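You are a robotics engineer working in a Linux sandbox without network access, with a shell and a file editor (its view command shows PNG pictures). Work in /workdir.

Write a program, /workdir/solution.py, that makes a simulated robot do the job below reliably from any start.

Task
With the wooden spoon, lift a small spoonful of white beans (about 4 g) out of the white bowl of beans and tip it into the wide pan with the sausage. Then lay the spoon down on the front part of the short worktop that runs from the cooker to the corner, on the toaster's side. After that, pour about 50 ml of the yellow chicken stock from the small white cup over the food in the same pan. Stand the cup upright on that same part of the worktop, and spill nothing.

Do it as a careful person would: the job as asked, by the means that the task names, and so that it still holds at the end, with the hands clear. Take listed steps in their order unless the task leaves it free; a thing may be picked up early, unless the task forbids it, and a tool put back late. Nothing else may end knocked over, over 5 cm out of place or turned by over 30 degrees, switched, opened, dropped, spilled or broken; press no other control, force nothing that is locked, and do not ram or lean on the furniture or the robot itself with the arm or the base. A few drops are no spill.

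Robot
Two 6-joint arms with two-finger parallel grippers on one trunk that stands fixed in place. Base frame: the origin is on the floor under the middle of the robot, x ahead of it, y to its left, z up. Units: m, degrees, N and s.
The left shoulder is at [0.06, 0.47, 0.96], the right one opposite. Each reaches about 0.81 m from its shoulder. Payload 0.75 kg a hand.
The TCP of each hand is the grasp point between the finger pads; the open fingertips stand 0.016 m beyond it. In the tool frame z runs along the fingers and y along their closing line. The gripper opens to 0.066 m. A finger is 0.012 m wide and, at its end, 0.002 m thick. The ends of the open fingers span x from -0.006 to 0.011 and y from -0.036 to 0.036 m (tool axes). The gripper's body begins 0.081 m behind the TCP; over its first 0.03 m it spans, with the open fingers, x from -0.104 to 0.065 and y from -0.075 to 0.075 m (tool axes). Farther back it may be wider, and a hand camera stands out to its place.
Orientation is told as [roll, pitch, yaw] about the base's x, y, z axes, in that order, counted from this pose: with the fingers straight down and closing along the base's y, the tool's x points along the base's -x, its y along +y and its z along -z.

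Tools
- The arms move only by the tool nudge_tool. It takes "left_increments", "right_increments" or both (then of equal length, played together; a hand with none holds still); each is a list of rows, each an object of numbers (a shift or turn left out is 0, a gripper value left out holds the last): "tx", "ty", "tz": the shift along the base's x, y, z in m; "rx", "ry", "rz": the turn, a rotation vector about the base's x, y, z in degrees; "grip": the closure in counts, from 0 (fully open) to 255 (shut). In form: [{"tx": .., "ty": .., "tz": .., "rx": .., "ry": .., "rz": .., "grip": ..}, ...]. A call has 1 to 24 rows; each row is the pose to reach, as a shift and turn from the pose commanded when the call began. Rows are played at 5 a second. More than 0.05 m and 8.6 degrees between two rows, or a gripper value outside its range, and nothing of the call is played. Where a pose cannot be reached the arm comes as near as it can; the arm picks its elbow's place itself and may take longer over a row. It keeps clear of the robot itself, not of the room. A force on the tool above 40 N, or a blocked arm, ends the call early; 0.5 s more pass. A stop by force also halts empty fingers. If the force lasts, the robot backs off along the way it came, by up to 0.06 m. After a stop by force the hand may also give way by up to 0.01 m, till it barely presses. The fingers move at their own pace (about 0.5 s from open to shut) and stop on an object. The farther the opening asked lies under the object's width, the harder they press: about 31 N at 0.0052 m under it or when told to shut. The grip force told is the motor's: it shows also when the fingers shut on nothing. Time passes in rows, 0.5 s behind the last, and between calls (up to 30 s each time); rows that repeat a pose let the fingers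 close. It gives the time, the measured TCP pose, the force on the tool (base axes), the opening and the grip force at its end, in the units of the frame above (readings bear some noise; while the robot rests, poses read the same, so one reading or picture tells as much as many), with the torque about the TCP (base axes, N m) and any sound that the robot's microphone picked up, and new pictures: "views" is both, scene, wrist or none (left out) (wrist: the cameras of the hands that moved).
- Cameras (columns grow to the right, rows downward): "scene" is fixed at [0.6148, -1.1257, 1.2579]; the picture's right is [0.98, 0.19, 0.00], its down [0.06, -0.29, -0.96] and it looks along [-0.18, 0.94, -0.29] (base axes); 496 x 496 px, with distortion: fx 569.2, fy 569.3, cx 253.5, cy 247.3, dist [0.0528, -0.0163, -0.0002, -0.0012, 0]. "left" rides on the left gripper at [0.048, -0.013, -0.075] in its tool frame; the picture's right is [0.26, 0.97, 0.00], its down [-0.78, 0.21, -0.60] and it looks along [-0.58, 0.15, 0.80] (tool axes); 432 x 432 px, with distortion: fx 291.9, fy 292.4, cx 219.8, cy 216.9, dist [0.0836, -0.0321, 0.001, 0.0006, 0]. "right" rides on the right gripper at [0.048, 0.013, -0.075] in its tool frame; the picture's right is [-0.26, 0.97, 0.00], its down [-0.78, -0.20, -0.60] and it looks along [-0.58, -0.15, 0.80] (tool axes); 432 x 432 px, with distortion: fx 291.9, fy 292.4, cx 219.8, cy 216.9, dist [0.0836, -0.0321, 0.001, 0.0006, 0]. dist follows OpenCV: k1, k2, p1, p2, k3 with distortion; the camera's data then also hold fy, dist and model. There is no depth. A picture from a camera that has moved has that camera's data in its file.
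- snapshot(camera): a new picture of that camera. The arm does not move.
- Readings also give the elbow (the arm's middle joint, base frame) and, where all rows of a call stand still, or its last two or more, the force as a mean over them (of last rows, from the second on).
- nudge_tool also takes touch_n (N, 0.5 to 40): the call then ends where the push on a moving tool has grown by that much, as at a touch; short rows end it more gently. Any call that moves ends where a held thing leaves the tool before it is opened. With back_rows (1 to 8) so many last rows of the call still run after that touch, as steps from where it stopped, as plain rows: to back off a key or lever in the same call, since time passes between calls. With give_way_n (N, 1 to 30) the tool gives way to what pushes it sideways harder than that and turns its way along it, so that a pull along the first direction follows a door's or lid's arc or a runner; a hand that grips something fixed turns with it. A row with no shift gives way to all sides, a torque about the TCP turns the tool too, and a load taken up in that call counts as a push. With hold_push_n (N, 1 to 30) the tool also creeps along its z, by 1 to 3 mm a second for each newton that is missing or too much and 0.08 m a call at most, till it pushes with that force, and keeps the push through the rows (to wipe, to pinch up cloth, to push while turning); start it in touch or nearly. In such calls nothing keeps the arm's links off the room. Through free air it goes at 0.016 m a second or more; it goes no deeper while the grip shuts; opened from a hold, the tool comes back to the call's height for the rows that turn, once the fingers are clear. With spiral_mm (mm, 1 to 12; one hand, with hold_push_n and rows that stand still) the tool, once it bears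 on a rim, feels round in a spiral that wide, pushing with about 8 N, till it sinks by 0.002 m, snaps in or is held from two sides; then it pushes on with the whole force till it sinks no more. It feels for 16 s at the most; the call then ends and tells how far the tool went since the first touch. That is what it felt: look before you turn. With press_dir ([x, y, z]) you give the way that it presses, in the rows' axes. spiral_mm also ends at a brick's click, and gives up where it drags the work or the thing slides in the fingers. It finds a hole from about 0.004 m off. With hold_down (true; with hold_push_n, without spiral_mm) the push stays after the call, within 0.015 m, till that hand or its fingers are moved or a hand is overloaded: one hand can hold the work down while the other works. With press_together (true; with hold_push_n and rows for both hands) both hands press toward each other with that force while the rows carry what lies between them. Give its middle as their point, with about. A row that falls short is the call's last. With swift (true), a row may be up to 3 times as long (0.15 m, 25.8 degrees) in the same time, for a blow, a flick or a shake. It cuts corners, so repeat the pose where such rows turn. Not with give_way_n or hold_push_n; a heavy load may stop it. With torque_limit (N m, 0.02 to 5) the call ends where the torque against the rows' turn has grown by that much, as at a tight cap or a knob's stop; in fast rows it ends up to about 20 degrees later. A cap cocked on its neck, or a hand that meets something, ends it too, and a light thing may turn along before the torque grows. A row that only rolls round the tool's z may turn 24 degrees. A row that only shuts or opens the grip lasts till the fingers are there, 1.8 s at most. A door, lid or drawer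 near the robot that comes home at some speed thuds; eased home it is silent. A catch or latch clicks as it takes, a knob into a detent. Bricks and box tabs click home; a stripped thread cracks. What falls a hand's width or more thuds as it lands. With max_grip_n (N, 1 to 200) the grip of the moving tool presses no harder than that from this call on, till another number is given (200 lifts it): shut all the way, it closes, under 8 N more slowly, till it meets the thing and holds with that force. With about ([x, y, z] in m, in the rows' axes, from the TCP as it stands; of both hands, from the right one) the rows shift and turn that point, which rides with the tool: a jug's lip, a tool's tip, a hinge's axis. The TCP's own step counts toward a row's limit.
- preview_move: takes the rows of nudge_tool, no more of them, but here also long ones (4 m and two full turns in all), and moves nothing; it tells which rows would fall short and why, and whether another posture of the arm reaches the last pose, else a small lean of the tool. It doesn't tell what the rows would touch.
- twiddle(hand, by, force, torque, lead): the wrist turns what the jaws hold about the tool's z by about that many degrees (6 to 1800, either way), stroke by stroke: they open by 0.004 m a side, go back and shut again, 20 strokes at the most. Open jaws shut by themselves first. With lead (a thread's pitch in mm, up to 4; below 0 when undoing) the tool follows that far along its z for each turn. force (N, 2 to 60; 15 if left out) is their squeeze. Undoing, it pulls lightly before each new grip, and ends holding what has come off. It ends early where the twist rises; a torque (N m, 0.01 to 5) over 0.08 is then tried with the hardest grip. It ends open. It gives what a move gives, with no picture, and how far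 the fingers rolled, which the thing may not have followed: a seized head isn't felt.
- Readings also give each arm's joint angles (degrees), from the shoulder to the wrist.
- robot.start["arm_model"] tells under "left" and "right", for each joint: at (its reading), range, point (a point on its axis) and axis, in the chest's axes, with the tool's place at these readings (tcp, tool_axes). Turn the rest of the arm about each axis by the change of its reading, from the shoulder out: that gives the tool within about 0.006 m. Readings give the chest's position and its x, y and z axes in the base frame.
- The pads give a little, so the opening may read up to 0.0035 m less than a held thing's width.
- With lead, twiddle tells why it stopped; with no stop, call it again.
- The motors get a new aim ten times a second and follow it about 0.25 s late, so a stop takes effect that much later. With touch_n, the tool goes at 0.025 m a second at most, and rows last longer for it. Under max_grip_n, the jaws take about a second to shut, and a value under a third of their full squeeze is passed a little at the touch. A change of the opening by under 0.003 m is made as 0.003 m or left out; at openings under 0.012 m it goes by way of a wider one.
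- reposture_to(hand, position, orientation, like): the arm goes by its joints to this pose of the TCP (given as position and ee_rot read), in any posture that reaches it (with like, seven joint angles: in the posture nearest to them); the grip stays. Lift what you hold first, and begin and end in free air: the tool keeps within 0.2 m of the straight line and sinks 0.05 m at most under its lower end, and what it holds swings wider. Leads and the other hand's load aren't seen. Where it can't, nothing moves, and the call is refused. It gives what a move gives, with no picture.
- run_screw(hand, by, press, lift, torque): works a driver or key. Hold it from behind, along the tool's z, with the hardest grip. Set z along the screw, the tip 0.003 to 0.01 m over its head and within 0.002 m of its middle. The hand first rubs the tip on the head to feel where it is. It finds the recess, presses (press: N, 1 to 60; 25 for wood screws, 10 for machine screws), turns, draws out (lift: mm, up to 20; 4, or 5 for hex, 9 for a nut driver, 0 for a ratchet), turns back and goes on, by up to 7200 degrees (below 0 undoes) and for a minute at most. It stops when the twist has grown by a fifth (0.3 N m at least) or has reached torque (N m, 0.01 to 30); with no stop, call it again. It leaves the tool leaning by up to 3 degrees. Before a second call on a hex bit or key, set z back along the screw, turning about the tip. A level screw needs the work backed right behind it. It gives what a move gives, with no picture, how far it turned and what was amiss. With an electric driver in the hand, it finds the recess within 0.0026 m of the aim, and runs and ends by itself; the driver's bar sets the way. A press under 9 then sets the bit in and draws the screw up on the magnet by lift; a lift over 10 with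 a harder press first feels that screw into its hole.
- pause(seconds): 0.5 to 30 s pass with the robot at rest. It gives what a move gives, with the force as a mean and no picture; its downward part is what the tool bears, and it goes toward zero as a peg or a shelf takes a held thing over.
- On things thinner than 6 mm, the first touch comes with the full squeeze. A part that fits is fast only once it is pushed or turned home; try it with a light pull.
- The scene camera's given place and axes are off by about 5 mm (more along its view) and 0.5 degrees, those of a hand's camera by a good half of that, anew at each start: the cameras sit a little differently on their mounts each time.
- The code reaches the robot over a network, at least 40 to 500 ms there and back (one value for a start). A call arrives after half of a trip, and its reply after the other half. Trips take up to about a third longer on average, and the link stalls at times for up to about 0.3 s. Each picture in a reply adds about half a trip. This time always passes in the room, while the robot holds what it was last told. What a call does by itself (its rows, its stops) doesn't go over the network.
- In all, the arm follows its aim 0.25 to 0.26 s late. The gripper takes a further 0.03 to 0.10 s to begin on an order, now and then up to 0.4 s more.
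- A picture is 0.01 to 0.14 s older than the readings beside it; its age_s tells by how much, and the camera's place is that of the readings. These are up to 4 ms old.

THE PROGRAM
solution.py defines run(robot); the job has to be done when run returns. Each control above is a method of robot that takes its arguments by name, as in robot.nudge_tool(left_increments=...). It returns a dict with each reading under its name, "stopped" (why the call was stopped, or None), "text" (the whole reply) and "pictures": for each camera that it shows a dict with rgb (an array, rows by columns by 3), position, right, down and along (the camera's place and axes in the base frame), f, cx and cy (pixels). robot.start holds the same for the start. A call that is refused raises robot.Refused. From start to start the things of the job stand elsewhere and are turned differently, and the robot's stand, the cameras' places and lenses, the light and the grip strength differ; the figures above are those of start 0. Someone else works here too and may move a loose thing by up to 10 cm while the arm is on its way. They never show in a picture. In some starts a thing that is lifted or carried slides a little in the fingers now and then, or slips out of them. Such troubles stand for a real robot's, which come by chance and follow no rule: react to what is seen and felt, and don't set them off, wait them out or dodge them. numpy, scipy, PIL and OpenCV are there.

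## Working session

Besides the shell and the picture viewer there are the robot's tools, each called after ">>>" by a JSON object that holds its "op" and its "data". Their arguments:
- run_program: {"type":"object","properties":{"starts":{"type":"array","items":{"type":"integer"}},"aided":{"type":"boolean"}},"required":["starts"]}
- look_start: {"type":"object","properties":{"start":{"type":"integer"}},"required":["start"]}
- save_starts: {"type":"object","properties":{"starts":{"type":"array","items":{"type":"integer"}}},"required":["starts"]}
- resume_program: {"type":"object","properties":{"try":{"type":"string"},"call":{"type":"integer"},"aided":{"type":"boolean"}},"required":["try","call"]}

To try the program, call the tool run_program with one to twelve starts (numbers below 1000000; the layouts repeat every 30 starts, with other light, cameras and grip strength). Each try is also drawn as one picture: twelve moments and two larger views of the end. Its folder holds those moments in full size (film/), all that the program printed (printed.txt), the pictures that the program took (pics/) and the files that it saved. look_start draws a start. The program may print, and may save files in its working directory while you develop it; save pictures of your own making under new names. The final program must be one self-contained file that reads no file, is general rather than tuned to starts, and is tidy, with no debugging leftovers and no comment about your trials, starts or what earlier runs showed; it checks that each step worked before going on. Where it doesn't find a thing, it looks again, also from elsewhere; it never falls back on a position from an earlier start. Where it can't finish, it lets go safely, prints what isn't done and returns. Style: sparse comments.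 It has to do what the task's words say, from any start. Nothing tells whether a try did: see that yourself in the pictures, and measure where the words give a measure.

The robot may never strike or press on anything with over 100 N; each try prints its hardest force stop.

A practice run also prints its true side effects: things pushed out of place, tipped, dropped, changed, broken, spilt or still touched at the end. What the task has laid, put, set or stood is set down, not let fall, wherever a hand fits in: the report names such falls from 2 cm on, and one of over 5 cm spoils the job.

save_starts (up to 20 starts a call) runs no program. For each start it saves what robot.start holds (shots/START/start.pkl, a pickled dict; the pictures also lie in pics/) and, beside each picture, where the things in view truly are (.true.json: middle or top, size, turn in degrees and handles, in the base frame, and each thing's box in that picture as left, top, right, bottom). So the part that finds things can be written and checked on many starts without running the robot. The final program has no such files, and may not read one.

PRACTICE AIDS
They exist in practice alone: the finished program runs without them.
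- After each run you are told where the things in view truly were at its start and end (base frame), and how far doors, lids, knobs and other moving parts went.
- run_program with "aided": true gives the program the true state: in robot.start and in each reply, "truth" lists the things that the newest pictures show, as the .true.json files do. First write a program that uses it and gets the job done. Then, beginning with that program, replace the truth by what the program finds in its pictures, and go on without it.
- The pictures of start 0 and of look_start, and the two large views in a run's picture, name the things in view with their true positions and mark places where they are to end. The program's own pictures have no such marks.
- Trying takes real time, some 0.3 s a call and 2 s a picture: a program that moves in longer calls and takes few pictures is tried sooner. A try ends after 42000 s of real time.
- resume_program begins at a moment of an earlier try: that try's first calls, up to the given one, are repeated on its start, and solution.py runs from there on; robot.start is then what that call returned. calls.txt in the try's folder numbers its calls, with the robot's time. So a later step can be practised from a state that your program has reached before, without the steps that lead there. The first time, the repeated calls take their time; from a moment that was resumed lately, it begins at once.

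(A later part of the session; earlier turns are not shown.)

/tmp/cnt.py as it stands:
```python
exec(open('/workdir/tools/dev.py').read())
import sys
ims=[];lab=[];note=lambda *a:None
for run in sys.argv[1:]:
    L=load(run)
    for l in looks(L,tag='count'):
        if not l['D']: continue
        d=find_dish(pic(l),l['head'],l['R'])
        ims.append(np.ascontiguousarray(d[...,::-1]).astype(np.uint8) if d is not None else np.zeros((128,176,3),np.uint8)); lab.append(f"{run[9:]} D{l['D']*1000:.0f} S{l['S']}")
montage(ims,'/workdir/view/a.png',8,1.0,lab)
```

```bash
cd /workdir && cat src/20_find.py src/22_held.py src/23_count.py src/24_cup.py src/26_room.py
```

```text
# ---------------------------------------------------------------- finding things

SPOON_LENGTH, HEAD_LENGTH, HEAD_WIDTH = 0.326, 0.075, 0.0516
HANDLE_HEIGHT, HEAD_HEIGHT = 0.007, 0.011
CUP_RADIUS, CUP_HEIGHT = 0.0248, 0.072
BOWL_RADIUS, BOWL_HEIGHT = 0.074, 0.072
CUP_SHAPE = ((CUP_RADIUS, 0.071), (0.024, 0.008), (0.021, 0.001))
BOWL_SHAPE = ((BOWL_RADIUS, 0.071), (0.071, 0.052), (0.065, 0.034), (0.053, 0.016))

COUNTER = Grid(0.2, 0.76, -0.8, -0.04, 0.001)
HOB = Grid(0.25, 0.85, -0.2, 0.4, 0.003)


def wood(picture, tint):
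    light, red, yellow = picture.colours(tint)
    return (light > 30) & (red > 0.1) & (red < 0.42) & (yellow > 0.06) & (yellow < 0.65)


def stock(picture, tint):
    light, red, yellow = picture.colours(tint)
    return (light > 35) & (yellow > 0.6) & (yellow > 2.8 * red)


def find_edges(pictures, tint):
    """The worktop's front edge (x) and its edge at the cooker (y), or None."""
    seen = np.max([picture.sample(stone(picture, tint), COUNTER.points(TOP)) for picture in pictures], 0) > 0.9
    for top in blobs(shrink(seen, 21), 20000)[:1]:
        x, y = COUNTER.xy[top].T
        front = np.percentile(x[(y > -0.55) & (y < -0.25)], 0.5) - 0.013
        return front, np.percentile(y[x < front + 0.2], 99.5) + 0.013
    return None


def find_spoon(picture, tint):
    """The middle of the spoon's head and the level direction from handle to head, or None."""
    mask = picture.sample(wood(picture, tint), COUNTER.points(TOP + HANDLE_HEIGHT)) > 0.5
    for blob in blobs(mask, 3000)[:4]:
        head = blobs(grow(shrink(blob, 27), 27), 2300)
        if not head or head[0].sum() > 4000:
            continue
        handle = cells(blob & ~grow(head[0], 15))
        if len(handle) < 600:
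            continue
        *way, x, y = cv2.fitLine(handle.astype(np.float32), cv2.DIST_HUBER, 0, 0.01, 0.01).ravel()
        straight = np.abs((handle - [x, y]) @ [way[1], -way[0]]) < 10
        anchor, way = COUNTER.place([x, y], TOP + HANDLE_HEIGHT), np.r_[way, 0.0]
        middle = COUNTER.place(cells(head[0]).mean(0), TOP + HANDLE_HEIGHT)
        middle = picture.on_plane(picture.project(middle), TOP + HEAD_HEIGHT)[0]
        way *= np.sign((middle - anchor) @ way)
        if straight.sum() > 600 and abs((middle - anchor) @ np.cross(Z, way)) < 0.008:
            return at_height(anchor + way * ((middle - anchor) @ way), TOP + HEAD_HEIGHT), way
    return None


def silhouette(picture, foot, shape):
    """The points that outline an upright round thing, counted from its foot, and points just ahead of them."""
    on = np.vstack([ring(Z * h, r) for r, h in shape])
    hull = on[cv2.convexHull(picture.project(foot + on).astype(np.float32), returnPoints=False)[::-1, 0]]
    hull = np.vstack([hull, hull[:1]])
    run = np.r_[0, np.cumsum(np.linalg.norm(np.diff(picture.project(foot + hull), axis=0), axis=1))]
    along = np.linspace(0, run[-1], 90, endpoint=False)
    return [np.stack([np.interp(along + d, run, c) for c in hull.T], 1) for d in (0, 0.5)]


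def fit_china(picture, guess, shape, search):
    """Where a white round thing stands near the guess, and the share of its outline that was seen."""
    image = np.log(cv2.GaussianBlur(picture.rgb[..., 2], (0, 0), 0.7) + 10)
    lit = shrink(picture.rgb.mean(2) > 0.3 * np.percentile(picture.rgb.mean(2), 90), 3)
    foot = at_height(guess, TOP)
    on, ahead = silhouette(picture, foot, shape)
    places = Grid(-search, search, -search, search, 0.0015).points(0).reshape(-1, 1, 3) + foot
    edges = contrast(image, picture.project(places + on), picture.project(places + ahead), 1.5)
    foot = places[np.clip(edges, -0.1, 0.3).mean(1).argmax(), 0]
    on, ahead = silhouette(picture, foot, shape)

    def outline(v):
        return [picture.project(at_height(v, TOP) + points * [v[2], v[2], 1]) for points in (on, ahead)]

    v, good = fit_outline(image, outline, [*foot[:2], 1], np.array([0.01, 0.01, 0.005]), (4, 3), 0.04, lit)
    return at_height(v, TOP), good.mean()


def find_cup(picture, tint):
    """The middle of the cup's foot, or None."""
    mask = picture.sample(stock(picture, tint), COUNTER.points(TOP + 0.05)) > 0.5
    fits = [fit_china(picture, COUNTER.place(cells(blob).mean(0), TOP), CUP_SHAPE, 0.03)
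            for blob in blobs(shrink(mask, 5), 60)[:3]]
    foot, seen = max(fits, key=lambda fit: fit[1], default=(None, 0))
    return foot if seen > 0.5 else None


def find_bowl(picture, tint):
    """The middle of the bowl's foot, or None."""
    light, red, yellow = picture.colours(tint, 1.5)
    points = COUNTER.points(TOP + BOWL_HEIGHT - 0.01)[::3, ::3]
    bright = light > 0.55 * np.percentile(light, 95)
    china = picture.sample(bright & (yellow < -0.07), points)
    beans = picture.sample(bright & (yellow > 0.04) & (yellow < 0.35) & (red > -0.02) & (red < 0.12), points)
    radius = 0.003 * np.hypot(*np.mgrid[-26:27, -26:27])
    wall, middle = ((radius > 0.06) & (radius < 0.075)).astype(np.float32), (radius < 0.035).astype(np.float32)
    score = (cv2.filter2D(china, -1, wall / wall.sum(), borderType=cv2.BORDER_CONSTANT)
             * (0.3 + cv2.filter2D(beans, -1, middle / middle.sum(), borderType=cv2.BORDER_CONSTANT)))
    foot, seen = fit_china(picture, points.reshape(-1, 3)[score.argmax()], BOWL_SHAPE, 0.03)
    return foot if seen > 0.45 and score.max() > 0.15 else None


def find_food(picture, tint):
    """The middle of the sausage in the pan, or None."""
    light, red, yellow = picture.colours(tint, 1.0)
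    meat = (light > 45) & (red > 0.13) & (red < 0.55) & (yellow < 0.2)
    mask = picture.sample(meat, HOB.points(TOP + 0.03)) > 0.5
    for blob in blobs(shrink(grow(mask, 9), 13), 1500)[:1]:
        (x, y), radius = cv2.minEnclosingCircle(cells(blob).astype(np.float32))
        if 0.09 < radius * HOB.step < 0.16:
            return HOB.place([x, y], TOP + 0.03)
    return None


def bean_level(pictures, bowl):
    """The height at which two views of the beans agree best."""
    disc = Grid(-0.04, 0.04, -0.04, 0.04, 0.0008)
    inside = np.linalg.norm(disc.xy, axis=2) < 0.04
    heights = np.arange(TOP + 0.015, TOP + BOWL_HEIGHT, 0.001)
    logs = [np.log(cv2.GaussianBlur(picture.rgb.mean(2), (0, 0), 0.8) + 6) for picture in pictures]
    scores = []
    for z in heights:
        views = [picture.sample(image, disc.points(z) + at_height(bowl, 0)) for picture, image in zip(pictures, logs)]
        scores.append(np.corrcoef([(v - cv2.GaussianBlur(v, (0, 0), 10))[inside] for v in views])[0, 1])
    note('bean level', heights[np.argmax(scores)], np.max(scores))  #D
    return heights[np.argmax(scores)] if np.max(scores) > 0.3 else None


# ---------------------------------------------------------------- the spoon in the hand

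PAD = 0.004
HANDLE_SHAPE = (-0.29, -0.23, -0.17, -0.12, -0.08, -0.04), (0.005, 0.0056, 0.006, 0.0055, 0.005, 0.0046)


def head_rim(t):
    """Points on the rim of the spoon's head, in the spoon's frame."""
    return np.stack([HEAD_LENGTH / 2 * np.cos(t), HEAD_WIDTH / 2 * np.sin(t) * (1 + 0.115 * np.cos(t)), 0 * t + 0.0035], -1)


def seat_depth(opening):
    """The fingers close in toward their tips, so the opening tells how deep the handle lies."""
    return 0.010 - (0.0092 - opening) / 0.26


def seat_pose(seat):
    """The spoon's pose in the tool frame, from its lever, its place on the pads, and its lean, yaw and roll."""
    seat = np.asarray(seat, float)
    R = DOWN @ Rotation.from_euler('YZX', seat[..., 3:], degrees=True).as_matrix()
    return np.stack([0 * seat[..., 0] + PAD, seat[..., 1], seat[..., 2]], -1) + R[..., 0] * seat[..., :1], R


def held_outline(picture, seats):
    """For each seat: pixels on the spoon's edge, pixels just ahead of them, and which the fingers leave in view."""
    origin, R = seat_pose(seats)
    eye = np.einsum('ni,nij->nj', picture.to_tool(picture.eye) - origin, R)
    along = np.linspace(0.06, -0.06, 40) - seats[:, :1]
    side = unit(np.cross(eye, X))[:, None] * np.interp(along, *HANDLE_SHAPE)[..., None]
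    t = np.radians(np.linspace(-150, 150, 50))
    axis, rims = along[..., None] * X, [np.broadcast_to(head_rim(t + d), (len(seats), 50, 3)) for d in (0, 0.01)]
    on = np.concatenate([axis + side, axis - side, rims[0]], 1)
    ahead = np.concatenate([axis + side - 1e-4 * X, axis - side + 1e-4 * X, rims[1]], 1)
    on, ahead = (np.einsum('nij,nkj->nki', R, points) + origin[:, None] for points in (on, ahead))
    eye = picture.to_tool(picture.eye)
    past = eye + (on - eye) * ((eye[0] - 0.014) / np.maximum(eye[0] - on[..., :1], 1e-3))
    gap = picture.width / 2 + 0.125 * (0.016 - past[..., 2])
    seen = (on[..., 0] > 0.016) | ((on[..., 0] < -0.014) & (past[..., 1] < gap - 0.0008) & (on[..., 1] < 0.002))
    return picture.project(picture.from_tool(on)), picture.project(picture.from_tool(ahead)), seen


def fit_seat(picture, tint, guess):
    """How the spoon sits in the fingers, and the share of its outline that was seen."""
    r, g, _ = np.moveaxis(cv2.GaussianBlur(picture.rgb, (0, 0), 0.8), 2, 0)
    image = (r - np.exp(tint[0]) * g) / (cv2.GaussianBlur(g, (0, 0), 6) + 25)
    seat = np.r_[0.11, 0, seat_depth(picture.width) - 0.002, 15, 0, 0]
    for reach, spans, counts in ((4, (0.024, 0, 0, 24, 3, 0), (9, 1, 1, 33, 5, 1)),
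                                 (2, (0.005, 0.0006, 0.002, 2.5, 1.2, 0), (5, 3, 3, 7, 5, 1))):
        seats = lattice(seat, spans, counts)
        on, ahead, seen = held_outline(picture, seats)
        score = (np.clip(contrast(image, on, ahead, reach), -0.1, 0.12) * seen).sum(1)
        seat = seats[(score - 70 * np.abs(seats[:, 0] - guess[0]) - 0.01 * np.abs(seats[:, 3] - guess[3])).argmax()]
    seen = held_outline(picture, seat[None])[2][0]
    seat, good = fit_outline(image, lambda v: [part[0, seen] for part in held_outline(picture, v[None])[:2]], seat,
                             np.array([0.001, 0.0003, 0.0005, 3, 2, 0.5]), (4, 3), 0.012)
    return seat, good.mean()


DISH = Grid(-0.044, 0.044, -0.032, 0.032, 0.0005)
BEAN_AREA = 1.1e-4


def find_dish(picture, head, axes):
    """The spoon's head as seen from straight above, or None."""
    r, _, b = np.moveaxis(cv2.GaussianBlur(picture.rgb, (0, 0), 0.8), 2, 0)
    image = (r - b) / np.percentile(r - b, 99)
    t = np.radians(np.linspace(-160, 160, 60))

    def outline(v):
        return [picture.project(v[..., None, :3] + head_rim(t + d) @ axes.T @ turn(Z, -v.flat[3])) for d in (0, 0.01)]

    places = lattice(np.r_[head, 0], (0.06, 0.06, 0.015, 0), (41, 41, 3, 1))
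    place = places[np.clip(contrast(image, *outline(places), 4), -0.1, 0.3).sum(1).argmax()]
    place, good = fit_outline(image, outline, place, np.array([0.004, 0.004, 0.01, 4]), (6, 4, 3), 0.03)
    note('dish', np.round(place - np.r_[head, 0], 3), good.mean())  #D
    if good.mean() < 0.45:
        return None
    return picture.sample(picture.rgb, place[:3] + DISH.points(0.0035) @ (turn(Z, place[3]) @ axes).T)


def count_beans(dish):
    """The number of beans on the spoon's head, reckoned both by their bright middles and by their area."""
    x, y = np.moveaxis(DISH.xy / [HEAD_LENGTH / 2, HEAD_WIDTH / 2], 2, 0)
    out = np.hypot(x, y / (1 + 0.115 * x))
    r, _, b = np.moveaxis(cv2.GaussianBlur(dish, (0, 0), 1.5) + 6, 2, 0)
    pale = np.log(b / r)
    pale -= np.percentile(pale[out < 0.9], 30)
    beans = grow(shrink((pale > 0.25) & (b > 1.1 * np.percentile(b[out < 0.9], 30)) & (out < 1.0), 7), 7)
    relief = b * beans / np.percentile(b[beans], 90) if beans.any() else 0 * b
    relief = cv2.GaussianBlur(relief, (0, 0), 5) - cv2.GaussianBlur(relief, (0, 0), 9)
    middles = (relief >= cv2.dilate(relief, cv2.getStructuringElement(cv2.MORPH_ELLIPSE, (19, 19)))) & (relief > 0.04) & beans
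    note('beans', middles.sum(), round(beans.sum() * DISH.step ** 2 / BEAN_AREA, 1))  #D
    count_beans.masks = beans, middles  #D
    return (middles.sum() + beans.sum() * DISH.step ** 2 / BEAN_AREA) / 2


# ---------------------------------------------------------------- the cup

BORE, DEPTH = 0.0217, 0.067


def headroom(picture, tint, foot):
    """How far the stock stands under the rim of the standing cup, or None."""
    rim = foot + Z * (CUP_HEIGHT - 0.0005)
    yellow = picture.sample(stock(picture, tint), disc := rim + Grid(-0.02, 0.02, -0.02, 0.02, 0.0007).points(0))
    inside, sight = np.linalg.norm(disc - rim, axis=2) < 0.02, disc - picture.eye
    depths = np.arange(0.004, DEPTH, 0.001)
    wet = [np.linalg.norm((disc - rim - sight * d / sight[..., 2:])[..., :2], axis=2) < BORE for d in depths]
    depth = depths[np.argmin([np.abs(w - yellow)[inside].sum() for w in wet])]
    away = (rim - picture.eye) * [1, 1, 0] / (picture.eye[2] - rim[2])
    reach = np.arccos(np.clip(np.linalg.norm(away) * depth / (2 * BORE), 0, 0.97)) * np.linspace(-0.8, 0.8, 30)

    def outline(v):
        t = np.radians(bearing(away)) + np.r_[reach, reach + np.pi]
        middles = at_height(v, rim[2]) - np.outer(np.repeat([v[2], 0], 30), Z)
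        return [picture.project(middles + BORE * np.c_[np.cos(t - d), np.sin(t - d), 0 * t]) for d in (0, 0.01)]

    blue = cv2.GaussianBlur(picture.rgb[..., 2], (0, 0), 0.6)
    v, good = fit_outline(blue, outline, [*rim[:2], depth], np.array([0.002, 0.002, 0.005]), (4, 3), 4.0)
    note('headroom', depth, v, good.mean())  #D
    return v[2] if good.mean() > 0.6 else None


def headroom_after(tilt):
    """How far under the rim the stock stands again after the cup was tilted so far."""
    u = np.linspace(-1, 1, 201)
    return np.average(np.minimum(BORE * (1 - u) * np.tan(np.radians(tilt)), DEPTH), weights=np.sqrt(1 - u * u))


def millilitres(drop):
    return 1e6 * np.pi * BORE ** 2 * drop


GRIP_HEIGHT, GRIP_POINT = 0.048, np.array([PAD, 0, -0.016])


def hold_pose(hold):
    """The cup's foot and axes in the tool frame, from its shift on the pads, the hand's lean and its roll."""
    hold = np.asarray(hold, float)
    R = DOWN @ Rotation.from_euler('YX', hold[..., 3:] * [1, -1], degrees=True).as_matrix()
    return GRIP_POINT + np.einsum('...ij,...j->...i', R, hold[..., :3] - Z * GRIP_HEIGHT), R


def cup_outline(picture, holds):
    """For each hold: pixels on the cup's sides, rim and foot, and pixels just ahead of them."""
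    foot, R = hold_pose(holds)
    eye = np.einsum('ni,nij->nj', picture.to_tool(picture.eye) - foot, R)
    s = np.linspace(-0.9, 0.9, 20) + np.array([[0], [0.01]])
    side, one = np.interp(s, (-1, 1), (0.008, 0.071)), np.ones_like(s)
    height = np.hstack([side, 0.0715 * one, side, 0.004 * one])[:, None]
    angle = (np.arctan2(eye[:, 1:2], eye[:, :1])
             + np.hstack([one, s, -one, s])[:, None] * np.arccos(CUP_RADIUS / np.hypot(eye[:, :1], eye[:, 1:2])))
    radius = np.interp(height, (0.004, 0.008, 0.07), (0.0228, 0.024, CUP_RADIUS))
    points = np.stack([radius * np.cos(angle), radius * np.sin(angle), height + 0 * angle], -1)
    return picture.project(picture.from_tool(np.einsum('nij,anpj->anpi', R, points) + foot[:, None]))


def fit_hold(picture, guess, standing=False):
    """How the cup sits in the fingers, and the share of its outline that was seen."""
    hold = np.r_[guess[0], 0, guess[2:4], 0]
    coarse = ((0.01, 0.007, 0.005, 0, 0), (11, 15, 11, 1, 1)) if standing else ((0.012, 0.001, 0.012, 16, 0), (13, 3, 21, 13, 1))
    for blur, spans, counts in ((2.5, *coarse), (1.2, (0.002, 0.0008, 0.001, 3, 1.5), (7, 5, 5, 7, 5))):
        image = np.log(cv2.GaussianBlur(picture.rgb[..., 1:].mean(2), (0, 0), blur) + 15)
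        holds = lattice(hold, spans, counts)
        hold = holds[np.minimum(np.abs(contrast(image, *cup_outline(picture, holds), 1.6 * blur)), 0.25).sum(1).argmax()]
    hold, good = fit_outline(image, lambda v: cup_outline(picture, v[None])[:, 0], hold,
                             np.array([0.002, 0.001, 0.002, 3, 1.5]), (4, 3), 0.012, signed=False)
    return hold, good.mean()


# ---------------------------------------------------------------- keeping clear

PAN_RADIUS, PAN_RIM, FOOD_TOP = 0.157, 0.99, 0.944


def box(xs, ys, zs):
    return np.stack(np.meshgrid(xs, ys, zs), -1).reshape(-1, 3)


BODY = np.vstack([box((-0.027, 0.027), np.linspace(-0.077, 0.077, 9), (-0.081, -0.111)),
                  box((-0.11, -0.06), (-0.025, 0.025), (-0.1, -0.155)),
                  box((0.035, 0.067), (-0.005, 0.033), (-0.07, -0.11)),
                  box((-0.03, 0.03), (-0.03, 0.03), np.linspace(-0.13, -0.23, 5))])


def hand_shape(opening):
    """Points that wrap the hand, in the tool frame."""
    return np.vstack([BODY] + [box((-0.006 - 0.15 * back, 0.011 + 0.1 * back),
                                   np.array([-1, 1]) * (opening / 2 + 0.003 + 0.3 * back), 0.016 - back)
                               for back in np.linspace(0, 0.09, 7)])


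def placed(pose, points):
    return pose[0] + points @ pose[1].T


class Room:
    """The worktop's edges, and where things were last seen."""

    def __init__(self, front, side):
        self.front, self.side = front, side
        self.bowl = self.cup = self.spoon = self.pan = None

    def solids(self, points):
        """For each thing: its name, how far the points lie beside it, and its height."""
        x, y, _ = points.T
        yield 'back', np.maximum(self.front + 0.275 - x, y - self.side + 0.04), 1.11
        yield 'robot', apart(points, SHOULDER['right']) - 0.07, 1.3
        if self.bowl is not None:
            yield 'bowl', apart(points, self.bowl) - BOWL_RADIUS, TOP + BOWL_HEIGHT
        if self.cup is not None:
            yield 'cup', apart(points, self.cup) - CUP_RADIUS, TOP + CUP_HEIGHT
        if self.spoon is not None:
            head, way = self.spoon
            along = np.clip((points - head) @ way, HEAD_LENGTH / 2 - SPOON_LENGTH, 0.012)
            half = np.where(along > -0.02, HEAD_WIDTH / 2, 0.007)
            yield 'spoon', apart(points, head + along[:, None] * way) - half, TOP + 0.015
        if self.pan is not None:
            r = apart(points, self.pan)
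            sector = 0.82 * np.abs(y - self.pan[1]) - 0.57 * np.abs(x - self.pan[0])
            yield 'pan', r - PAN_RADIUS, FOOD_TOP
            yield 'pan', np.abs(r - PAN_RADIUS + 0.003) - 0.008, PAN_RIM
            yield 'pan', np.max([PAN_RADIUS - r, r - 0.47, sector], 0), np.interp(r, (0.16, 0.3), (0.995, 1.02))

    def sunk(self, points, margin, skip=()):
        """How far the points have to rise to stay the margin clear of all things but those named."""
        return max((height + margin - points[:, 2])[beside < margin].max(initial=-1.0)
                   for name, beside, height in self.solids(points) if name not in skip)
```

```bash
cd /workdir && cat src/60_stock.py dev/debug.py dev/common.py dev/e10.py dev/e9.py dev/variant.json; cat tools/dry.py tools/dry_stubs.py tools/n.sh tools/seats.py tools/dev.py
```

```text
class Stock:
    """Pouring from the cup."""

    WANTED, SLACK = 50, 6
    CARRY = 1.012
    SHAPE = np.vstack([ring(Z * h, CUP_RADIUS, 16) for h in (0.002, 0.036, CUP_HEIGHT)])

    def __init__(self, cook):
        self.cook, self.arm, self.room = cook, cook.arm, cook.room
        self.hold = self.seen_hold = self.full = None
        self.poured = 0

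    def hand_for(self, foot, R, hold=None):
        """The hand's pose that puts the cup at the foot with these axes."""
        at, axes = hold_pose(self.hold if hold is None else hold)
        return foot - R @ axes.T @ at, R @ axes.T

    def approach(self, foot, heading, hold):
        """Poses from the hover down to the grip."""
        grip = self.hand_for(foot, turn(Z, heading), hold)
        hover = backed(grip, 0.08)[0], aim(heading, hold[3] - 20)
        return [hover, *between(hover, backed(grip, 0.035), 0.03, 10), grip]

    def stance(self, feet, holds):
        """The place, heading and hold that leave the hand the most room, or None."""
        hand, model = hand_shape(0.066), self.arm.model
        for margin, leans in ((0.02, 1), (0.012, 2), (0.008, 4), (0.004, 4), (0.001, 4)):
            for hold, foot, aside in product(holds[:leans], feet, sorted(range(-120, 121, 8), key=lambda a: abs(a + 28))):
                poses = self.approach(foot, radial(foot) + aside, hold)
                lifted = raised(poses[-1], self.CARRY - TOP)
                if (all(self.room.sunk(placed(pose, hand), margin, ['cup']) <= 0 for pose in poses[::-1])
                        and model.reaches(*poses, lifted, raised(poses[0], 0.03), spare=4)):
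                    note('stance', margin, foot, aside, hold)  #D
                    return foot, radial(foot) + aside, hold
        raise Trouble('there is no room for the hand at the cup')

    def gauge(self):
        """Find the standing cup and how far the stock stands under its rim."""
        depths = [headroom(self.cook.watch('cup'), self.cook.tint, self.room.cup)]
        for aside in (-30, 30, 0):
            if sum(d is not None for d in depths) >= 2:
                break
            self.arm.swing(self.arm.gaze(self.room.cup + Z * 0.05, radial(self.room.cup) + aside, 0.18, -15))
            depths.append(headroom(self.arm.look(), self.cook.tint, self.room.cup))
            tag('gauge', cup=self.room.cup)  #D
        depths = [d for d in depths if d is not None]
        note('GAUGE', depths)  #D
        return np.mean(depths) if depths else None

    def take(self):
        arm, room = self.arm, self.room
        for _ in range(5):
            foot, heading, hold = self.stance([room.cup], [np.array([0, 0, 0, lean, 0.0]) for lean in (55, 48, 40, 30)])
            hover, *inward, grip = self.approach(foot, heading, hold)
            arm.swing(raised(hover, 0.03), grip=OPEN)
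            arm.go(hover)
            arm.settle(0.003, 2)
            found, seen = fit_china(arm.look(), foot, CUP_SHAPE, 0.015)
            tag('hover', cup=foot); note('hover', found, seen)  #D
            if seen > 0.4 and apart(found, foot) < 0.01:
                *inward, grip = self.approach(found, heading, hold)[1:]
                arm.go(*inward, step=0.02)
                arm.go(grip, step=0.012)
                arm.settle(0.002)
                self.seen_hold, seen = fit_hold(arm.look(), hold, True)
                tag('straddle'); note('straddle', self.seen_hold, seen); rel(arm, 'open', 'small white cup')  #D
                if seen > 0.35 and 0.036 < arm.set_grip(SHUT) < 0.05:
                    self.hold, self.seen_hold = self.seen_hold, np.full(5, np.inf)
                    self.check_hold()
                    self.hold = np.r_[self.hold[:3], np.degrees(np.arccos(-arm.pose[1][2, 2])), 0]
                    room.cup = None
                    return
                arm.set_grip(OPEN)
                arm.go(*inward[::-1], hover, step=0.02)
            arm.go(raised(hover, 0.03))
            self.cook.watch('cup')
        raise Trouble('the cup could not be gripped')

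    def check_hold(self):
        """Look how the cup sits in the fingers; tells whether it has slid."""
        hold, seen = fit_hold(self.arm.look(), self.hold)
        tag('held'); note('hold', hold, seen); rel(self.arm, 'held', 'small white cup')  #D
        if self.arm.width < 0.02:
            raise Lost('the cup left the fingers')
        slid = seen > 0.4 and (np.abs(hold - self.seen_hold) > [0.002, 1, 0.002, 3.5, 90]).any()
        if slid:
            self.hold, self.seen_hold = np.r_[hold[:4], 0], hold
        return slid

    def tilted(self, plan, tilt):
        """The hand's pose with the cup tilted so far and its lip as low over the food as is safe."""
        spot, heading, way = plan
        tip = turn(np.cross(Z, way), tilt)
        foot, R = at_height(spot, 0.985) - tip @ (way * CUP_RADIUS + Z * CUP_HEIGHT), tip @ turn(Z, heading)
        pose = self.hand_for(foot, R)
        points = np.vstack([placed(pose, hand_shape(0.045)), placed((foot, R), self.SHAPE)])
        return raised(pose, max(0, self.room.sunk(points, 0.011)) + V['extra'])

    def plan_pour(self, final):
        """The spot, the hand's heading and the way to tip that keep the lip low and near the pan's middle."""
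        pan, plans = self.room.pan, []
        out = radial(pan)
        for (heading, way), aside in product(((-10, -85), (-20, -80), (-30, -80), (-40, -85), (-50, -85)), (-0.02, 0, 0.02, 0.04)):
            for back in np.arange(0, 0.116, 0.005):
                plan = pan - level(out) * back + level(out + 90) * aside, out + heading, level(out + way)
                poses = []
                for tilt in (final, 50, 35, 20, 0):
                    poses.append(self.tilted(plan, tilt))
                    if not self.arm.model.reaches(poses[-1], spare=1):
                        break
                else:
                    if not self.arm.model.reaches(self.above(plan), spare=0):
                        continue
                    plans.append((np.mean([p[2] for p, _ in poses[:3]]) + 0.3 * apart(plan[0], pan), plan))
                    break
        if not plans:
            raise Trouble('the pan is out of reach')
        return min(plans, key=lambda plan: plan[0])[1]

    def upright(self, foot=None, heading=None):
        """The hand's pose with the cup upright at carrying height, by default where it is now."""
        foot = placed(self.arm.goal, hold_pose(self.hold)[0]) if foot is None else foot
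        heading = bearing(self.arm.goal[1][:, 1]) - 90 if heading is None else heading
        return self.hand_for(at_height(foot, self.CARRY), turn(Z, heading))

    def above(self, plan):
        spot, heading, way = plan
        return self.upright(spot - way * CUP_RADIUS - level(radial(spot)) * 0.01, heading)

    def pour(self, depth, final):
        """Carry the cup to the pan and tilt it to the final angle, checking its seat on the way."""
        arm = self.arm
        plan = self.plan_pour(final)
        note('PLAN', 'final', final, 'off', apart(plan[0], self.room.pan), 'heading', plan[1] - radial(self.room.pan), [round(placed(self.tilted(plan, t), hold_pose(self.hold)[0] + hold_pose(self.hold)[1] @ (turn(Z, -plan[1]) @ plan[2] * CUP_RADIUS + Z * CUP_HEIGHT))[2], 3) for t in (35, 50, final)])  #D
        arm.go(self.upright(), step=0.015)
        self.check_hold()
        arm.carry(self.above(plan))
        onset = np.degrees(np.arctan(depth / BORE))
        tilt = 0
        for stop in (0, onset - 6, max(onset, final - 10), final, final):
            if self.check_hold() or stop > tilt:
                rate = 4 if stop < onset else V['rate']
                arm.go(*[self.tilted(plan, t) for t in np.r_[np.arange(tilt, stop, rate), stop]], step=0.012, degrees=5)
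                arm.settle(0.004, 1)
            tilt = stop
            self.cook.helper.look(); tag('pour')  #D
        self.cook.robot.pause(seconds=1)
        arm.go(*[self.tilted(plan, t) for t in np.linspace(final, 0, 12)], degrees=7)
        arm.go(self.above(plan))

    def stand(self):
        """Set the cup down on a free spot of the worktop's front part."""
        arm, room = self.arm, self.room
        self.check_hold()
        arm.go(self.upright(), step=0.015)
        spots = Grid(room.front + 0.07, room.front + 0.24, room.side - 0.46, room.side - 0.07, 0.02).points(TOP).reshape(-1, 3)
        spots = [s for s in spots[np.argsort(apart(spots, np.array([room.front + 0.18, room.side - 0.11, 0])))]
                 if room.sunk(ring(s, CUP_RADIUS, 16), 0.045) <= 0]
        foot, heading, _ = self.stance(spots[:40], [self.hold])
        arm.carry(self.upright(foot, heading))
        for height in (0.03, 0.008):
            self.check_hold()
            arm.go(self.hand_for(foot + Z * height, turn(Z, heading)), step=0.015)
        arm.settle(0.002, 2)
        self.check_hold()
        hover, *inward, grip = self.approach(foot, heading, self.hold)
        arm.go(raised(grip, -0.001), step=0.003, free=False)
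        rel(arm, 'down', 'small white cup')  #D
        arm.set_grip(OPEN)
        rel(arm, 'free', 'small white cup')  #D
        self.hold, room.cup = None, foot
        arm.go(*inward[::-1], hover, raised(hover, 0.03), step=0.02)

    def serve(self):
        self.full = depth = self.gauge()
        if depth is None:
            raise Trouble('the stock in the cup is not to be seen')
        for _ in range(3):
            wanted = min(self.full + self.WANTED / millilitres(1), DEPTH - 0.001)
            final = brentq(lambda tilt: headroom_after(tilt) - wanted, 10, 89.9)
            self.cook.locate('pan')
            self.take()
            if self.hold[3] < 45:
                self.stand()
                self.cook.watch('cup')
                self.take()
            self.pour(depth, final)
            self.stand()
            depth = self.gauge() or wanted
            self.poured = millilitres(depth - self.full)
            note('RESULT', self.poured)  #D
            if self.poured > self.WANTED - self.SLACK:
                return
import pickle, traceback
LOG, NOTES = [], open('notes.txt', 'w')
np.set_printoptions(suppress=True, linewidth=200, precision=4)
def log(kind, reply, **extra):
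    LOG.append(dict(kind=kind, reply=dict(reply), **extra))
def note(*a):
    n = sum(l['kind'] in ('move', 'look', 'pause') for l in LOG)
    print(f'[{n}]', *a, file=NOTES, flush=True)
def truth(arm, name):
    for l in LOG[::-1]:
        for t in l['reply'].get('truth', []):
            if t['name'] == name: return t
def debugged(f):
    def run(robot):
        log('start', robot.start)
        try: f(robot)
        except Exception: note(traceback.format_exc()); print('CRASH', traceback.format_exc()[-120:])
        finally:
            for l in LOG:
                if l['reply'].get('pictures'):
                    l['reply']['pictures'] = {k: {**p, 'rgb': cv2.imencode('.jpg', np.asarray(p['rgb'], np.uint8), [cv2.IMWRITE_JPEG_QUALITY, 97, cv2.IMWRITE_JPEG_SAMPLING_FACTOR, cv2.IMWRITE_JPEG_SAMPLING_FACTOR_444])[1]} for k, p in l['reply']['pictures'].items()}
            pickle.dump(LOG, open('log.pkl', 'wb'))
    return run
def tag(name, **extra):
    LOG[-1].update(tag=name, **extra)
import random, json
V = {k: random.SystemRandom().choice(v) for k, v in json.load(open('/workdir/dev/variant.json')).items()}
def rel(arm, tag, name='wooden spoon'):
    t = truth(arm, name); p, R = arm.pose
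    if t: note('TRUE', tag, arm.reply['clock'], 'w', arm.width, 'd', np.round((np.array(t['centre']) - p) @ R * 1000, 1), 'tilt', t['tilt'], t['foot_top_z'], t['centre'])
def true_tip(self, P, seat):
    t = truth(None, 'wooden spoon')
    if not t: return
    c = np.array(t['centre']); d = unit(c - t['handles'][0]); tip = c + d * 0.163
    f = lambda s: np.round((P.from_tool(placed(seat_pose(s), X * 0.0375)) - tip) * 1000).astype(int)
    note('TIPERR fit', f(seat), 'held', f(self.seat), 'pitch', round(-np.degrees(np.arcsin(d[2])), 1), round(-np.degrees(np.arcsin((P.hand[1] @ seat_pose(seat)[1])[2, 0])), 1))
def run(robot):
    print(V)
    cook = Cook(robot); cook.survey(); arm, room = cook.arm, cook.room
    b = Beans(cook)
    views = [cook.watch('bowl')]
    arm.swing(arm.gaze(room.bowl + Z * 0.05, radial(room.bowl) + 55, 0.2, -3)); views.append(arm.look())
    b.level = bean_level(views, room.bowl) or 0.955
    b.take(); b.sight_bowl(); b.reseat(V['lean'])
    rng = random.SystemRandom()
    for k in range(V['n']):
        if arm.width < 0.0042 or not -7 < b.seat[3] - V['lean'] < 7: b.reseat(V['lean'])
        heading = b.plan_scoop()
        D, S = rng.choice(V['D'][0:]), rng.choice(V['S'])
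        b.scoop(heading, D); b.shed(heading, S); spot = b.station(); cook.helper.swing(b.overlook(spot))
        b.carry(b.holding(spot, radial(spot))); b.check_seat()
        cook.helper.look(); tag('count', D=D, S=S, head=placed(arm.pose, seat_pose(b.seat)[0]), R=arm.pose[1] @ seat_pose(b.seat)[1])
        if k < V['n'] - 1:
            b.carry(*b.dig(heading, [(0.04, b.CARRY, 0)])); arm.go(*b.dig(heading, [(-0.015, b.level + 0.02, 44)]), step=0.015, degrees=4); arm.go(*b.dig(heading, [(0.04, b.CARRY, 0)])); b.check_seat()
    poses = b.plan_tip(spot); arm.go(*poses, step=0.015, degrees=5); robot.pause(seconds=0.5)
    cook.helper.look(); tag('tipped')
    arm.go(*poses[::-1], b.holding(spot, radial(spot)), degrees=8)
    cook.helper.look(); tag('count', D=0, S=0, head=placed(arm.pose, seat_pose(b.seat)[0]), R=arm.pose[1] @ seat_pose(b.seat)[1])
    b.lay()
def run(robot):
    print(V)
    cook = Cook(robot); cook.survey()
    cook.helper.swing(cook.helper.gaze(at_height(cook.room.pan, 0.96), radial(cook.room.pan, 'left') - 10, 0.38, 10))
    Stock(cook).serve()
{"extra":[0],"rate":[2.0],"lean":[20],"n":[8],"D":[[0.008,0.011,0.014,0.017]],"S":[[20,28,34]]}
"""dry.py [-m] LAYOUTS : run solution.py against a kinematic mock, perception stubbed by the truth"""
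import sys, os, io, re, traceback, pickle, multiprocessing as mp
sys.path.insert(0,'/workdir/tools')
from layouts import things
import numpy as np
def one(arg):
    s, seed = arg
    os.makedirs(f'/tmp/dry/{s}_{seed}',exist_ok=True); os.chdir(f'/tmp/dry/{s}_{seed}')
    G={'__name__':'sol'}; exec(compile(open('/workdir/solution.py').read().replace('run = debugged(run)',''),'solution.py','exec'),G)
    import cv2; cv2.setNumThreads(1)
    g=type('g',(),{k:staticmethod(v) if callable(v) and not isinstance(v,type) else v for k,v in G.items() if not k.startswith('__')})
    T=things(s); rng=np.random.default_rng(seed*100+s); TOP=g.TOP
    start=pickle.load(open(f'/workdir/shots/{s}/start.pkl','rb'))
    sp=T['wooden spoon']; c=np.array(sp['centre']); way=g.unit((c-sp['handles'][0])*[1,1,0])
    p=T['saute pan']; c2=np.array(p['centre']); d=g.unit((np.array(p['handles'][0])-c2)*[1,1,0])
    ph=T.get('phone'); front=(T['short worktop']['top'][0]-0.17) if 'short worktop' in T else (0.35 if s in(16,19) else 0.30); side=(T['short worktop']['top'][1]+0.255) if 'short worktop' in T else -0.135
    W=dict(spoon=(g.at_height(c+way*0.1255,TOP+0.011),way),bowl=g.at_height(T['bean bowl']['centre'],TOP),cup=g.at_height(T['small white cup']['centre'],TOP),pan=g.at_height(c2-d*0.111,0.944))
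    def room(skip=None):
        r=g.Room(front,side)
        for k,v in W.items(): setattr(r,k,None if k==skip else v)
        return r
    if seed:
        k=['spoon','bowl','cup','pan'][seed%4]
        for _ in range(500):
            sh=g.level(rng.uniform(0,360))*rng.uniform(0.04,0.1)
            if k=='spoon': new=(W[k][0]+sh,way); pts=new[0]+np.vstack([np.outer(np.linspace(-.29,.03,20),way),g.ring(np.zeros(3),0.026,8)])
            else: new=W[k]+sh; pts=g.ring(new,{'bowl':.073,'cup':.025,'pan':.157}[k],24)
            if k=='pan':
                if new[1]-0.157>side and new[0]-0.157>front-0.03: W[k]=new; break
            elif room(k).sunk(pts,0.008)<=0 and pts[:,0].min()>front and pts[:,1].max()<side: W[k]=new; break
    off=np.r_[rng.normal(0,[.5,.6,2.5,1,2.5]),0,0,rng.normal(0,[.003,.002,.003,.004])]
    class Robot:
        class Refused(Exception): pass
        def __init__(s): s.start=start; s.r={k:v for k,v in start.items()}; s.worst=(-1,None); s.rows=0; s.calls=0; s.held=None
        def nudge_tool(s,**k):
            side='right' if 'right_increments' in k else 'left'; rows=k[side+'_increments']; assert 1<=len(rows)<=24
            p0,R0=g.read_pose(s.r,side); last=np.zeros(6); s.r=dict(s.r); s.calls+=1
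            for r in rows:
                v=np.array([r[n] for n in('tx','ty','tz','rx','ry','rz')]); s.rows+=1
                assert np.linalg.norm((v-last)[:3])<=0.05 and np.linalg.norm(g.rotvec(g.spin(v[3:])@g.spin(last[3:]).T))<=8.6,'row too long'; last=v
                if 'grip' in r:
                    w=0.066*(1-r['grip']/255); tp=M[side].true(p0,R0)[0]
                    if r['grip']>230 and side=='right':
                        s.held=s.held or ('cup' if g.apart(tp,W['cup'])<0.03 else 'spoon'); w=0.043 if s.held=='cup' else 0.006 if tp[2]>0.95 else 0.009
                    elif side=='right' and s.held and (w>0.03 or s.held=='cup'):
                        if s.held=='cup': W['cup']=g.at_height(g.placed(M[side].true(p0,R0),g.GRIP_POINT),TOP); S['poured']=True
                        else: R=M[side].true(p0,R0)[1]; wy=g.unit(-R[:,0]*[1,1,0]); W['spoon']=(g.at_height(tp+wy*0.11,TOP+0.011),wy)
                        s.held=None
                    s.r[side+'_width']=w
                pose=M[side].true(p0+v[:3],g.spin(v[3:])@R0)
                sk=room(s.held).sunk(g.placed(pose,g.hand_shape(s.r[side+'_width'])),0.0,['spoon'] if pose[0][2]<0.945 else ['bowl'] if g.apart(pose[0],W['bowl'])<0.045 else [])
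                if sk>s.worst[0]: s.worst=(round(float(sk),3),[f.name for f in traceback.extract_stack() if f.filename=='solution.py'][1:-1])
            s.r[side+'_position']=(p0+v[:3]).tolist(); s.r[side+'_ee_rot']=g.Rotation.from_matrix(g.spin(v[3:])@R0@g.DOWN.T).as_euler('xyz',degrees=True).tolist()
            s.r.update(stopped=None,text='',truth=[]); return s.r
        def snapshot(s,camera):
            s.calls+=1; p,R=g.read_pose(s.r,camera); p0,R0=g.read_pose(start,camera); l=dict(start['pictures'][camera]); D=R@R0.T
            l['position']=p+D@(np.array(l['position'])-p0)
            for k in('right','down','along'): l[k]=D@l[k]
            return {'pictures':{camera:l}}
        def pause(s,seconds): return s.r
    M={'right':g.Model('right',off),'left':g.Model('left')}; S={}; R=Robot()
    def visible(P,pt): u=P.project(pt); return (u>15).all() and (u<417).all()
    for k in W: G['FINDERS'][k]=lambda P,t,k=k: W[k] if visible(P,g.middle(W[k])) else None
    G.update(calibrate_joints=lambda *a:(M['right'],8),calibrate_fingers=lambda p,m:m,find_edges=lambda *a:(front,side),
        headroom=lambda *a:0.049 if S.get('poured') else 0.015, fit_china=lambda P,gs,shape,*a:(W['cup' if shape is G['CUP_SHAPE'] else 'bowl'],0.8),
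        fit_hold=lambda P,h,*a:(np.array(h,float),0.7),fit_seat=lambda P,t,h,*a:(np.array(h,float),0.7),bean_level=lambda *a:0.955,find_food=lambda *a:W['pan'],log=lambda *a,**k:None,tag=lambda *a,**k:None,print=lambda *a,**k:print(*a,**k) if k else out.append(' '.join(map(str,a))))
    if os.path.exists('/workdir/tools/dry_stubs.py'): exec(open('/workdir/tools/dry_stubs.py').read(),{**globals(),**locals()})
    out=[]; G['FRICTION'][:]=0
    try: G['run'](R); res='ok'
    except Exception as e: res=repr(e)+' '+str([(f.name,f.lineno) for f in traceback.extract_tb(e.__traceback__)][2:])
    notes=open('notes.txt').read() if os.path.exists('notes.txt') else ''
    return s,seed,res,R.worst,R.rows,R.calls,notes,out
if __name__=='__main__':
    seeds=eval(sys.argv[2]) if len(sys.argv)>2 else [0]; pat=sys.argv[3] if len(sys.argv)>3 else None
    with mp.Pool() as pool: Rs=pool.map(one,[(s,k) for k in seeds for s in eval(sys.argv[1])],1)
    bad=0; groups={}
    for s,seed,res,worst,rows,calls,notes,out in Rs:
        extra=[re.sub(r'np.float64\(([^)]*)\)',r'\1',l) for l in notes.split('\n') if pat and re.search(pat,l)]
        extra=[re.sub(r'(\.\d{3})\d+',r'\1',l[l.index(']')+2:]) for l in extra]
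        fail=res!='ok' or worst[0]>0 or any('not done' in o.lower() for o in out); bad+=fail
        if fail or extra: groups.setdefault(' '.join(map(str,[res[:250],worst if worst[0]>0 else '',[o[:200] for o in out if 'not done' in o.lower()] or '',*extra])),[]).append(f'{s}' + (f'.{seed}' if seed else ''))
    for k,v in list(groups.items())[:32]: print(','.join(v),k)
    print(len(Rs),'runs',bad,'bad; rows',np.mean([r[4] for r in Rs]).round(),'calls',np.mean([r[5] for r in Rs]).round())
G.update(true_tip=lambda *a:None, truth=lambda *a:{'centre':0}, rel=lambda *a,**k:None, find_spoon=lambda *a:W['spoon'], find_bowl=lambda *a:W['bowl'])
#!/bin/bash
# n.sh RUN [pattern] : compact notes
grep -v '   err' /workdir/runs/$1/notes.txt | grep -E "${2:-.}" | sed -E 's/np.float(64|32)\(([^)]*)\)/\2/g; s/([0-9]\.[0-9]{4})[0-9]+/\1/g' | cut -c1-${3:-120}
import sys,re
for run in sys.argv[1:]:
    out=[]
    for l in open(f'/workdir/runs/{run}/notes.txt'):
        if not l.startswith('[') or '   err' in l: continue
        n=l[1:l.index(']')]; b=l[l.index(']')+2:].strip(); v=[float(x) for x in re.findall(r'-?\d+\.?\d*(?:e-?\d+)?',b)]
        if b.startswith('seat '): out.append(('\n ' if 'True' in l else '')+f"{n}:L{v[0]*1000:.0f}a{v[3]:.0f}g{v[6]*10:.0f}w{v[7]*1e4:.0f}")
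        elif b.startswith('TIPERR'): out[-1]+=f'e{v[-1]-v[-2]:+.0f}'
        elif b.startswith(('stopped','bowl 0','COUNT','LOST')): out.append('<'+re.sub(r'\s+',' ',b)[:62]+'>')
    print(run,' '.join(out))
import sys,pickle,time,glob,json,os
sys.path.insert(0,'/workdir/tools')
for f in sorted(glob.glob('/workdir/src/*.py')): exec(compile(open(f).read(),f,'exec'))
from montage import montage
np.set_printoptions(suppress=True,linewidth=200,precision=3)
def bgr(P): return np.ascontiguousarray(P.rgb[...,::-1].astype(np.uint8))
def dots(im,uv,col=(0,0,255),k=1,o=(0,0),r=1):
    for u in np.reshape(uv,(-1,2)): cv2.circle(im,tuple(np.round((u-o+.5)*k-.5).astype(int).tolist()),r,col,-1)
note=print
def load(run):
    L=pickle.load(open(f'/workdir/runs/{run}/log.pkl','rb'))
    for l in L:
        for p in (l['reply'].get('pictures') or {}).values():
            if np.ndim(p['rgb'])<3: p['rgb']=cv2.imdecode(p['rgb'],1)
    return L
def pic(l, model=None):
    return Picture(l['reply'], model or Model(l.get('side','right'), l['x'], l['shift']))
def looks(L, side=None, tag=None):
    return [l for l in L if l['kind']=='look' and (side is None or l.get('side','right')==side) and (tag is None or l.get('tag','').startswith(tag))]
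def true_of(l, name):
    return next((t for t in l['reply'].get('truth',[]) if t['name']==name), None)
```

```bash
cd /workdir && ls runs | tr '\n' ' ' | cut -c1-1500; echo; ls -la runs/023_start7 runs/016_start4 | head -30; cat tools/moved.py; nproc; cat tools/layouts.py tools/montage.py tools/cnt.py
```

```text
004_start0 005_start16 005_start22 005_start3 005_start9 006_start3 007_start0 007_start15 007_start3 007_start33 007_start7 008_start0 009_start2 010_start2 010_start3 010_start4 010_start7 011_start2 011_start4 012_start0 013_start0 013_start1 013_start2 013_start4 014_start0 014_start2 014_start4 015_start2 016_start0 016_start14 016_start3 016_start4 016_start7 017_start2 018_start4 019_start0 019_start22 019_start4 020_start22 021_start22 022_start4 023_start0 023_start10 023_start3 023_start7 

runs/016_start4:
total 21192
drwxr-xr-x  2 agent agent     4096 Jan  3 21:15 .
drwxr-xr-x 47 agent agent     4096 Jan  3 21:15 ..
-rw-r--r--  1 agent agent     1455 Jan  1  1970 calls.txt
-rw-r--r--  1 agent agent  1028023 Jan  1  1970 film.png
-rw-r--r--  1 agent agent 20589974 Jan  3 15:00 log.pkl
-rw-r--r--  1 agent agent     5985 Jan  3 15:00 notes.txt
-rw-r--r--  1 agent agent       26 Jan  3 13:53 printed.txt
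-rw-r--r--  1 agent agent    53383 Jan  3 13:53 solution.py

runs/023_start7:
total 1172
drwxr-xr-x  2 agent agent    4096 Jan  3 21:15 .
drwxr-xr-x 47 agent agent    4096 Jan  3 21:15 ..
-rw-r--r--  1 agent agent    6229 Jan  1  1970 calls.txt
-rw-r--r--  1 agent agent 1088836 Jan  1  1970 film.png
-rw-r--r--  1 agent agent   20174 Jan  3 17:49 notes.txt
-rw-r--r--  1 agent agent     100 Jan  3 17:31 printed.txt
-rw-r--r--  1 agent agent   68277 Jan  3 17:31 solution.py
exec(open('/workdir/tools/dev.py').read())
for run in sys.argv[1:]:
    L=load(run); last={}
    for i,l in enumerate(L):
        for t in l['reply'].get('truth',[]):
            if 'centre' not in t: continue
            c=np.array(t['centre']); n=t['name']
            if n in last and np.linalg.norm(c-last[n][0])>0.012 and l['reply']['right_width']>0.018 and not (n=='small white cup' and l['reply']['right_width']<0.055) or (n in last and n in('bean bowl','saute pan') and np.linalg.norm(c-last[n][0])>0.012):
                print(run,n,'calls',last[n][1],i,'t',last[n][2],l['reply']['clock'],last[n][0],c,t['yaw'],'tcp',L[i-1]['reply']['right_position'],l['reply']['right_position'])
            last[n]=(c,i,l['reply'].get('clock'))
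2
import json,glob,numpy as np
def things(s):
    T={}
    for f in glob.glob(f'/workdir/shots/{s}/pics/*.true.json'):
        d=json.load(open(f))
        for t in (d['things'] if isinstance(d,dict) and 'things' in d else d): T[t['name']]=t
    return T
def pan_centre(t):
    a=np.radians(t['yaw']); return np.array(t['centre'][:2])-np.array([np.cos(a),np.sin(a)])*(0.31-0.1585)
if __name__=='__main__':
  for s in range(30):
    T=things(s); g=lambda n:T[n]['centre'][:2] if n in T else None
    p=T['saute pan']
    print(s,'top',T.get('short worktop',{}).get('top',[0,0])[:2],'cup',g('small white cup'),'bowl',g('bean bowl'),'spoon',g('wooden spoon'),'pan',pan_centre(p).round(3),p['yaw'])
import sys, numpy as np, cv2
def montage(files, out, cols=3, scale=1.0, labels=None):
    ims=[]
    for i,f in enumerate(files):
        im=cv2.imread(f) if isinstance(f,str) else f.copy()
        im=cv2.resize(im,None,fx=scale,fy=scale,interpolation=cv2.INTER_CUBIC if scale>1 else cv2.INTER_AREA)
        lab=labels[i] if labels else (f[-30:] if isinstance(f,str) else str(i))
        cv2.putText(im,lab,(3,14),0,0.45,(0,255,255),1)
        ims.append(im)
    h=max(i.shape[0] for i in ims); w=max(i.shape[1] for i in ims)
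    rows=(len(ims)+cols-1)//cols
    M=np.zeros((rows*h,cols*w,3),np.uint8)
    for k,im in enumerate(ims):
        r,c=divmod(k,cols); M[r*h:r*h+im.shape[0],c*w:c*w+im.shape[1]]=im
    cv2.imwrite(out,M)
if __name__=='__main__':
    montage(sys.argv[4:],sys.argv[1],int(sys.argv[2]),float(sys.argv[3]))
exec(open('/workdir/tools/dev.py').read())
import sys
ims=[];lab=[];N=[];note=lambda *a:N.append(a)
for run in sys.argv[1:]:
    if not os.path.exists(f'/workdir/runs/{run}/log.pkl'): continue
    L=load(run)
    for l in looks(L,tag='count'):
        if not l['D']: continue
        d=find_dish(pic(l),l['head'],l['R'])
        if d is None: ims.append(cv2.resize(bgr(pic(l)),(176,128))); lab.append(run[9:]+' none'); continue
        count_beans(d); im=np.ascontiguousarray(d[...,::-1]).astype(np.uint8); b,m=count_beans.masks
        im[b&~shrink(b,3)]=(255,0,0); dots(im,cells(m),r=2)
        ims.append(im); lab.append(f"{run[9:]} D{l['D']*1000:.0f} S{l['S']} {N[-1][1]}/{N[-1][2]}")
montage(ims,'/workdir/view/a.png',8,1.0,lab)
```

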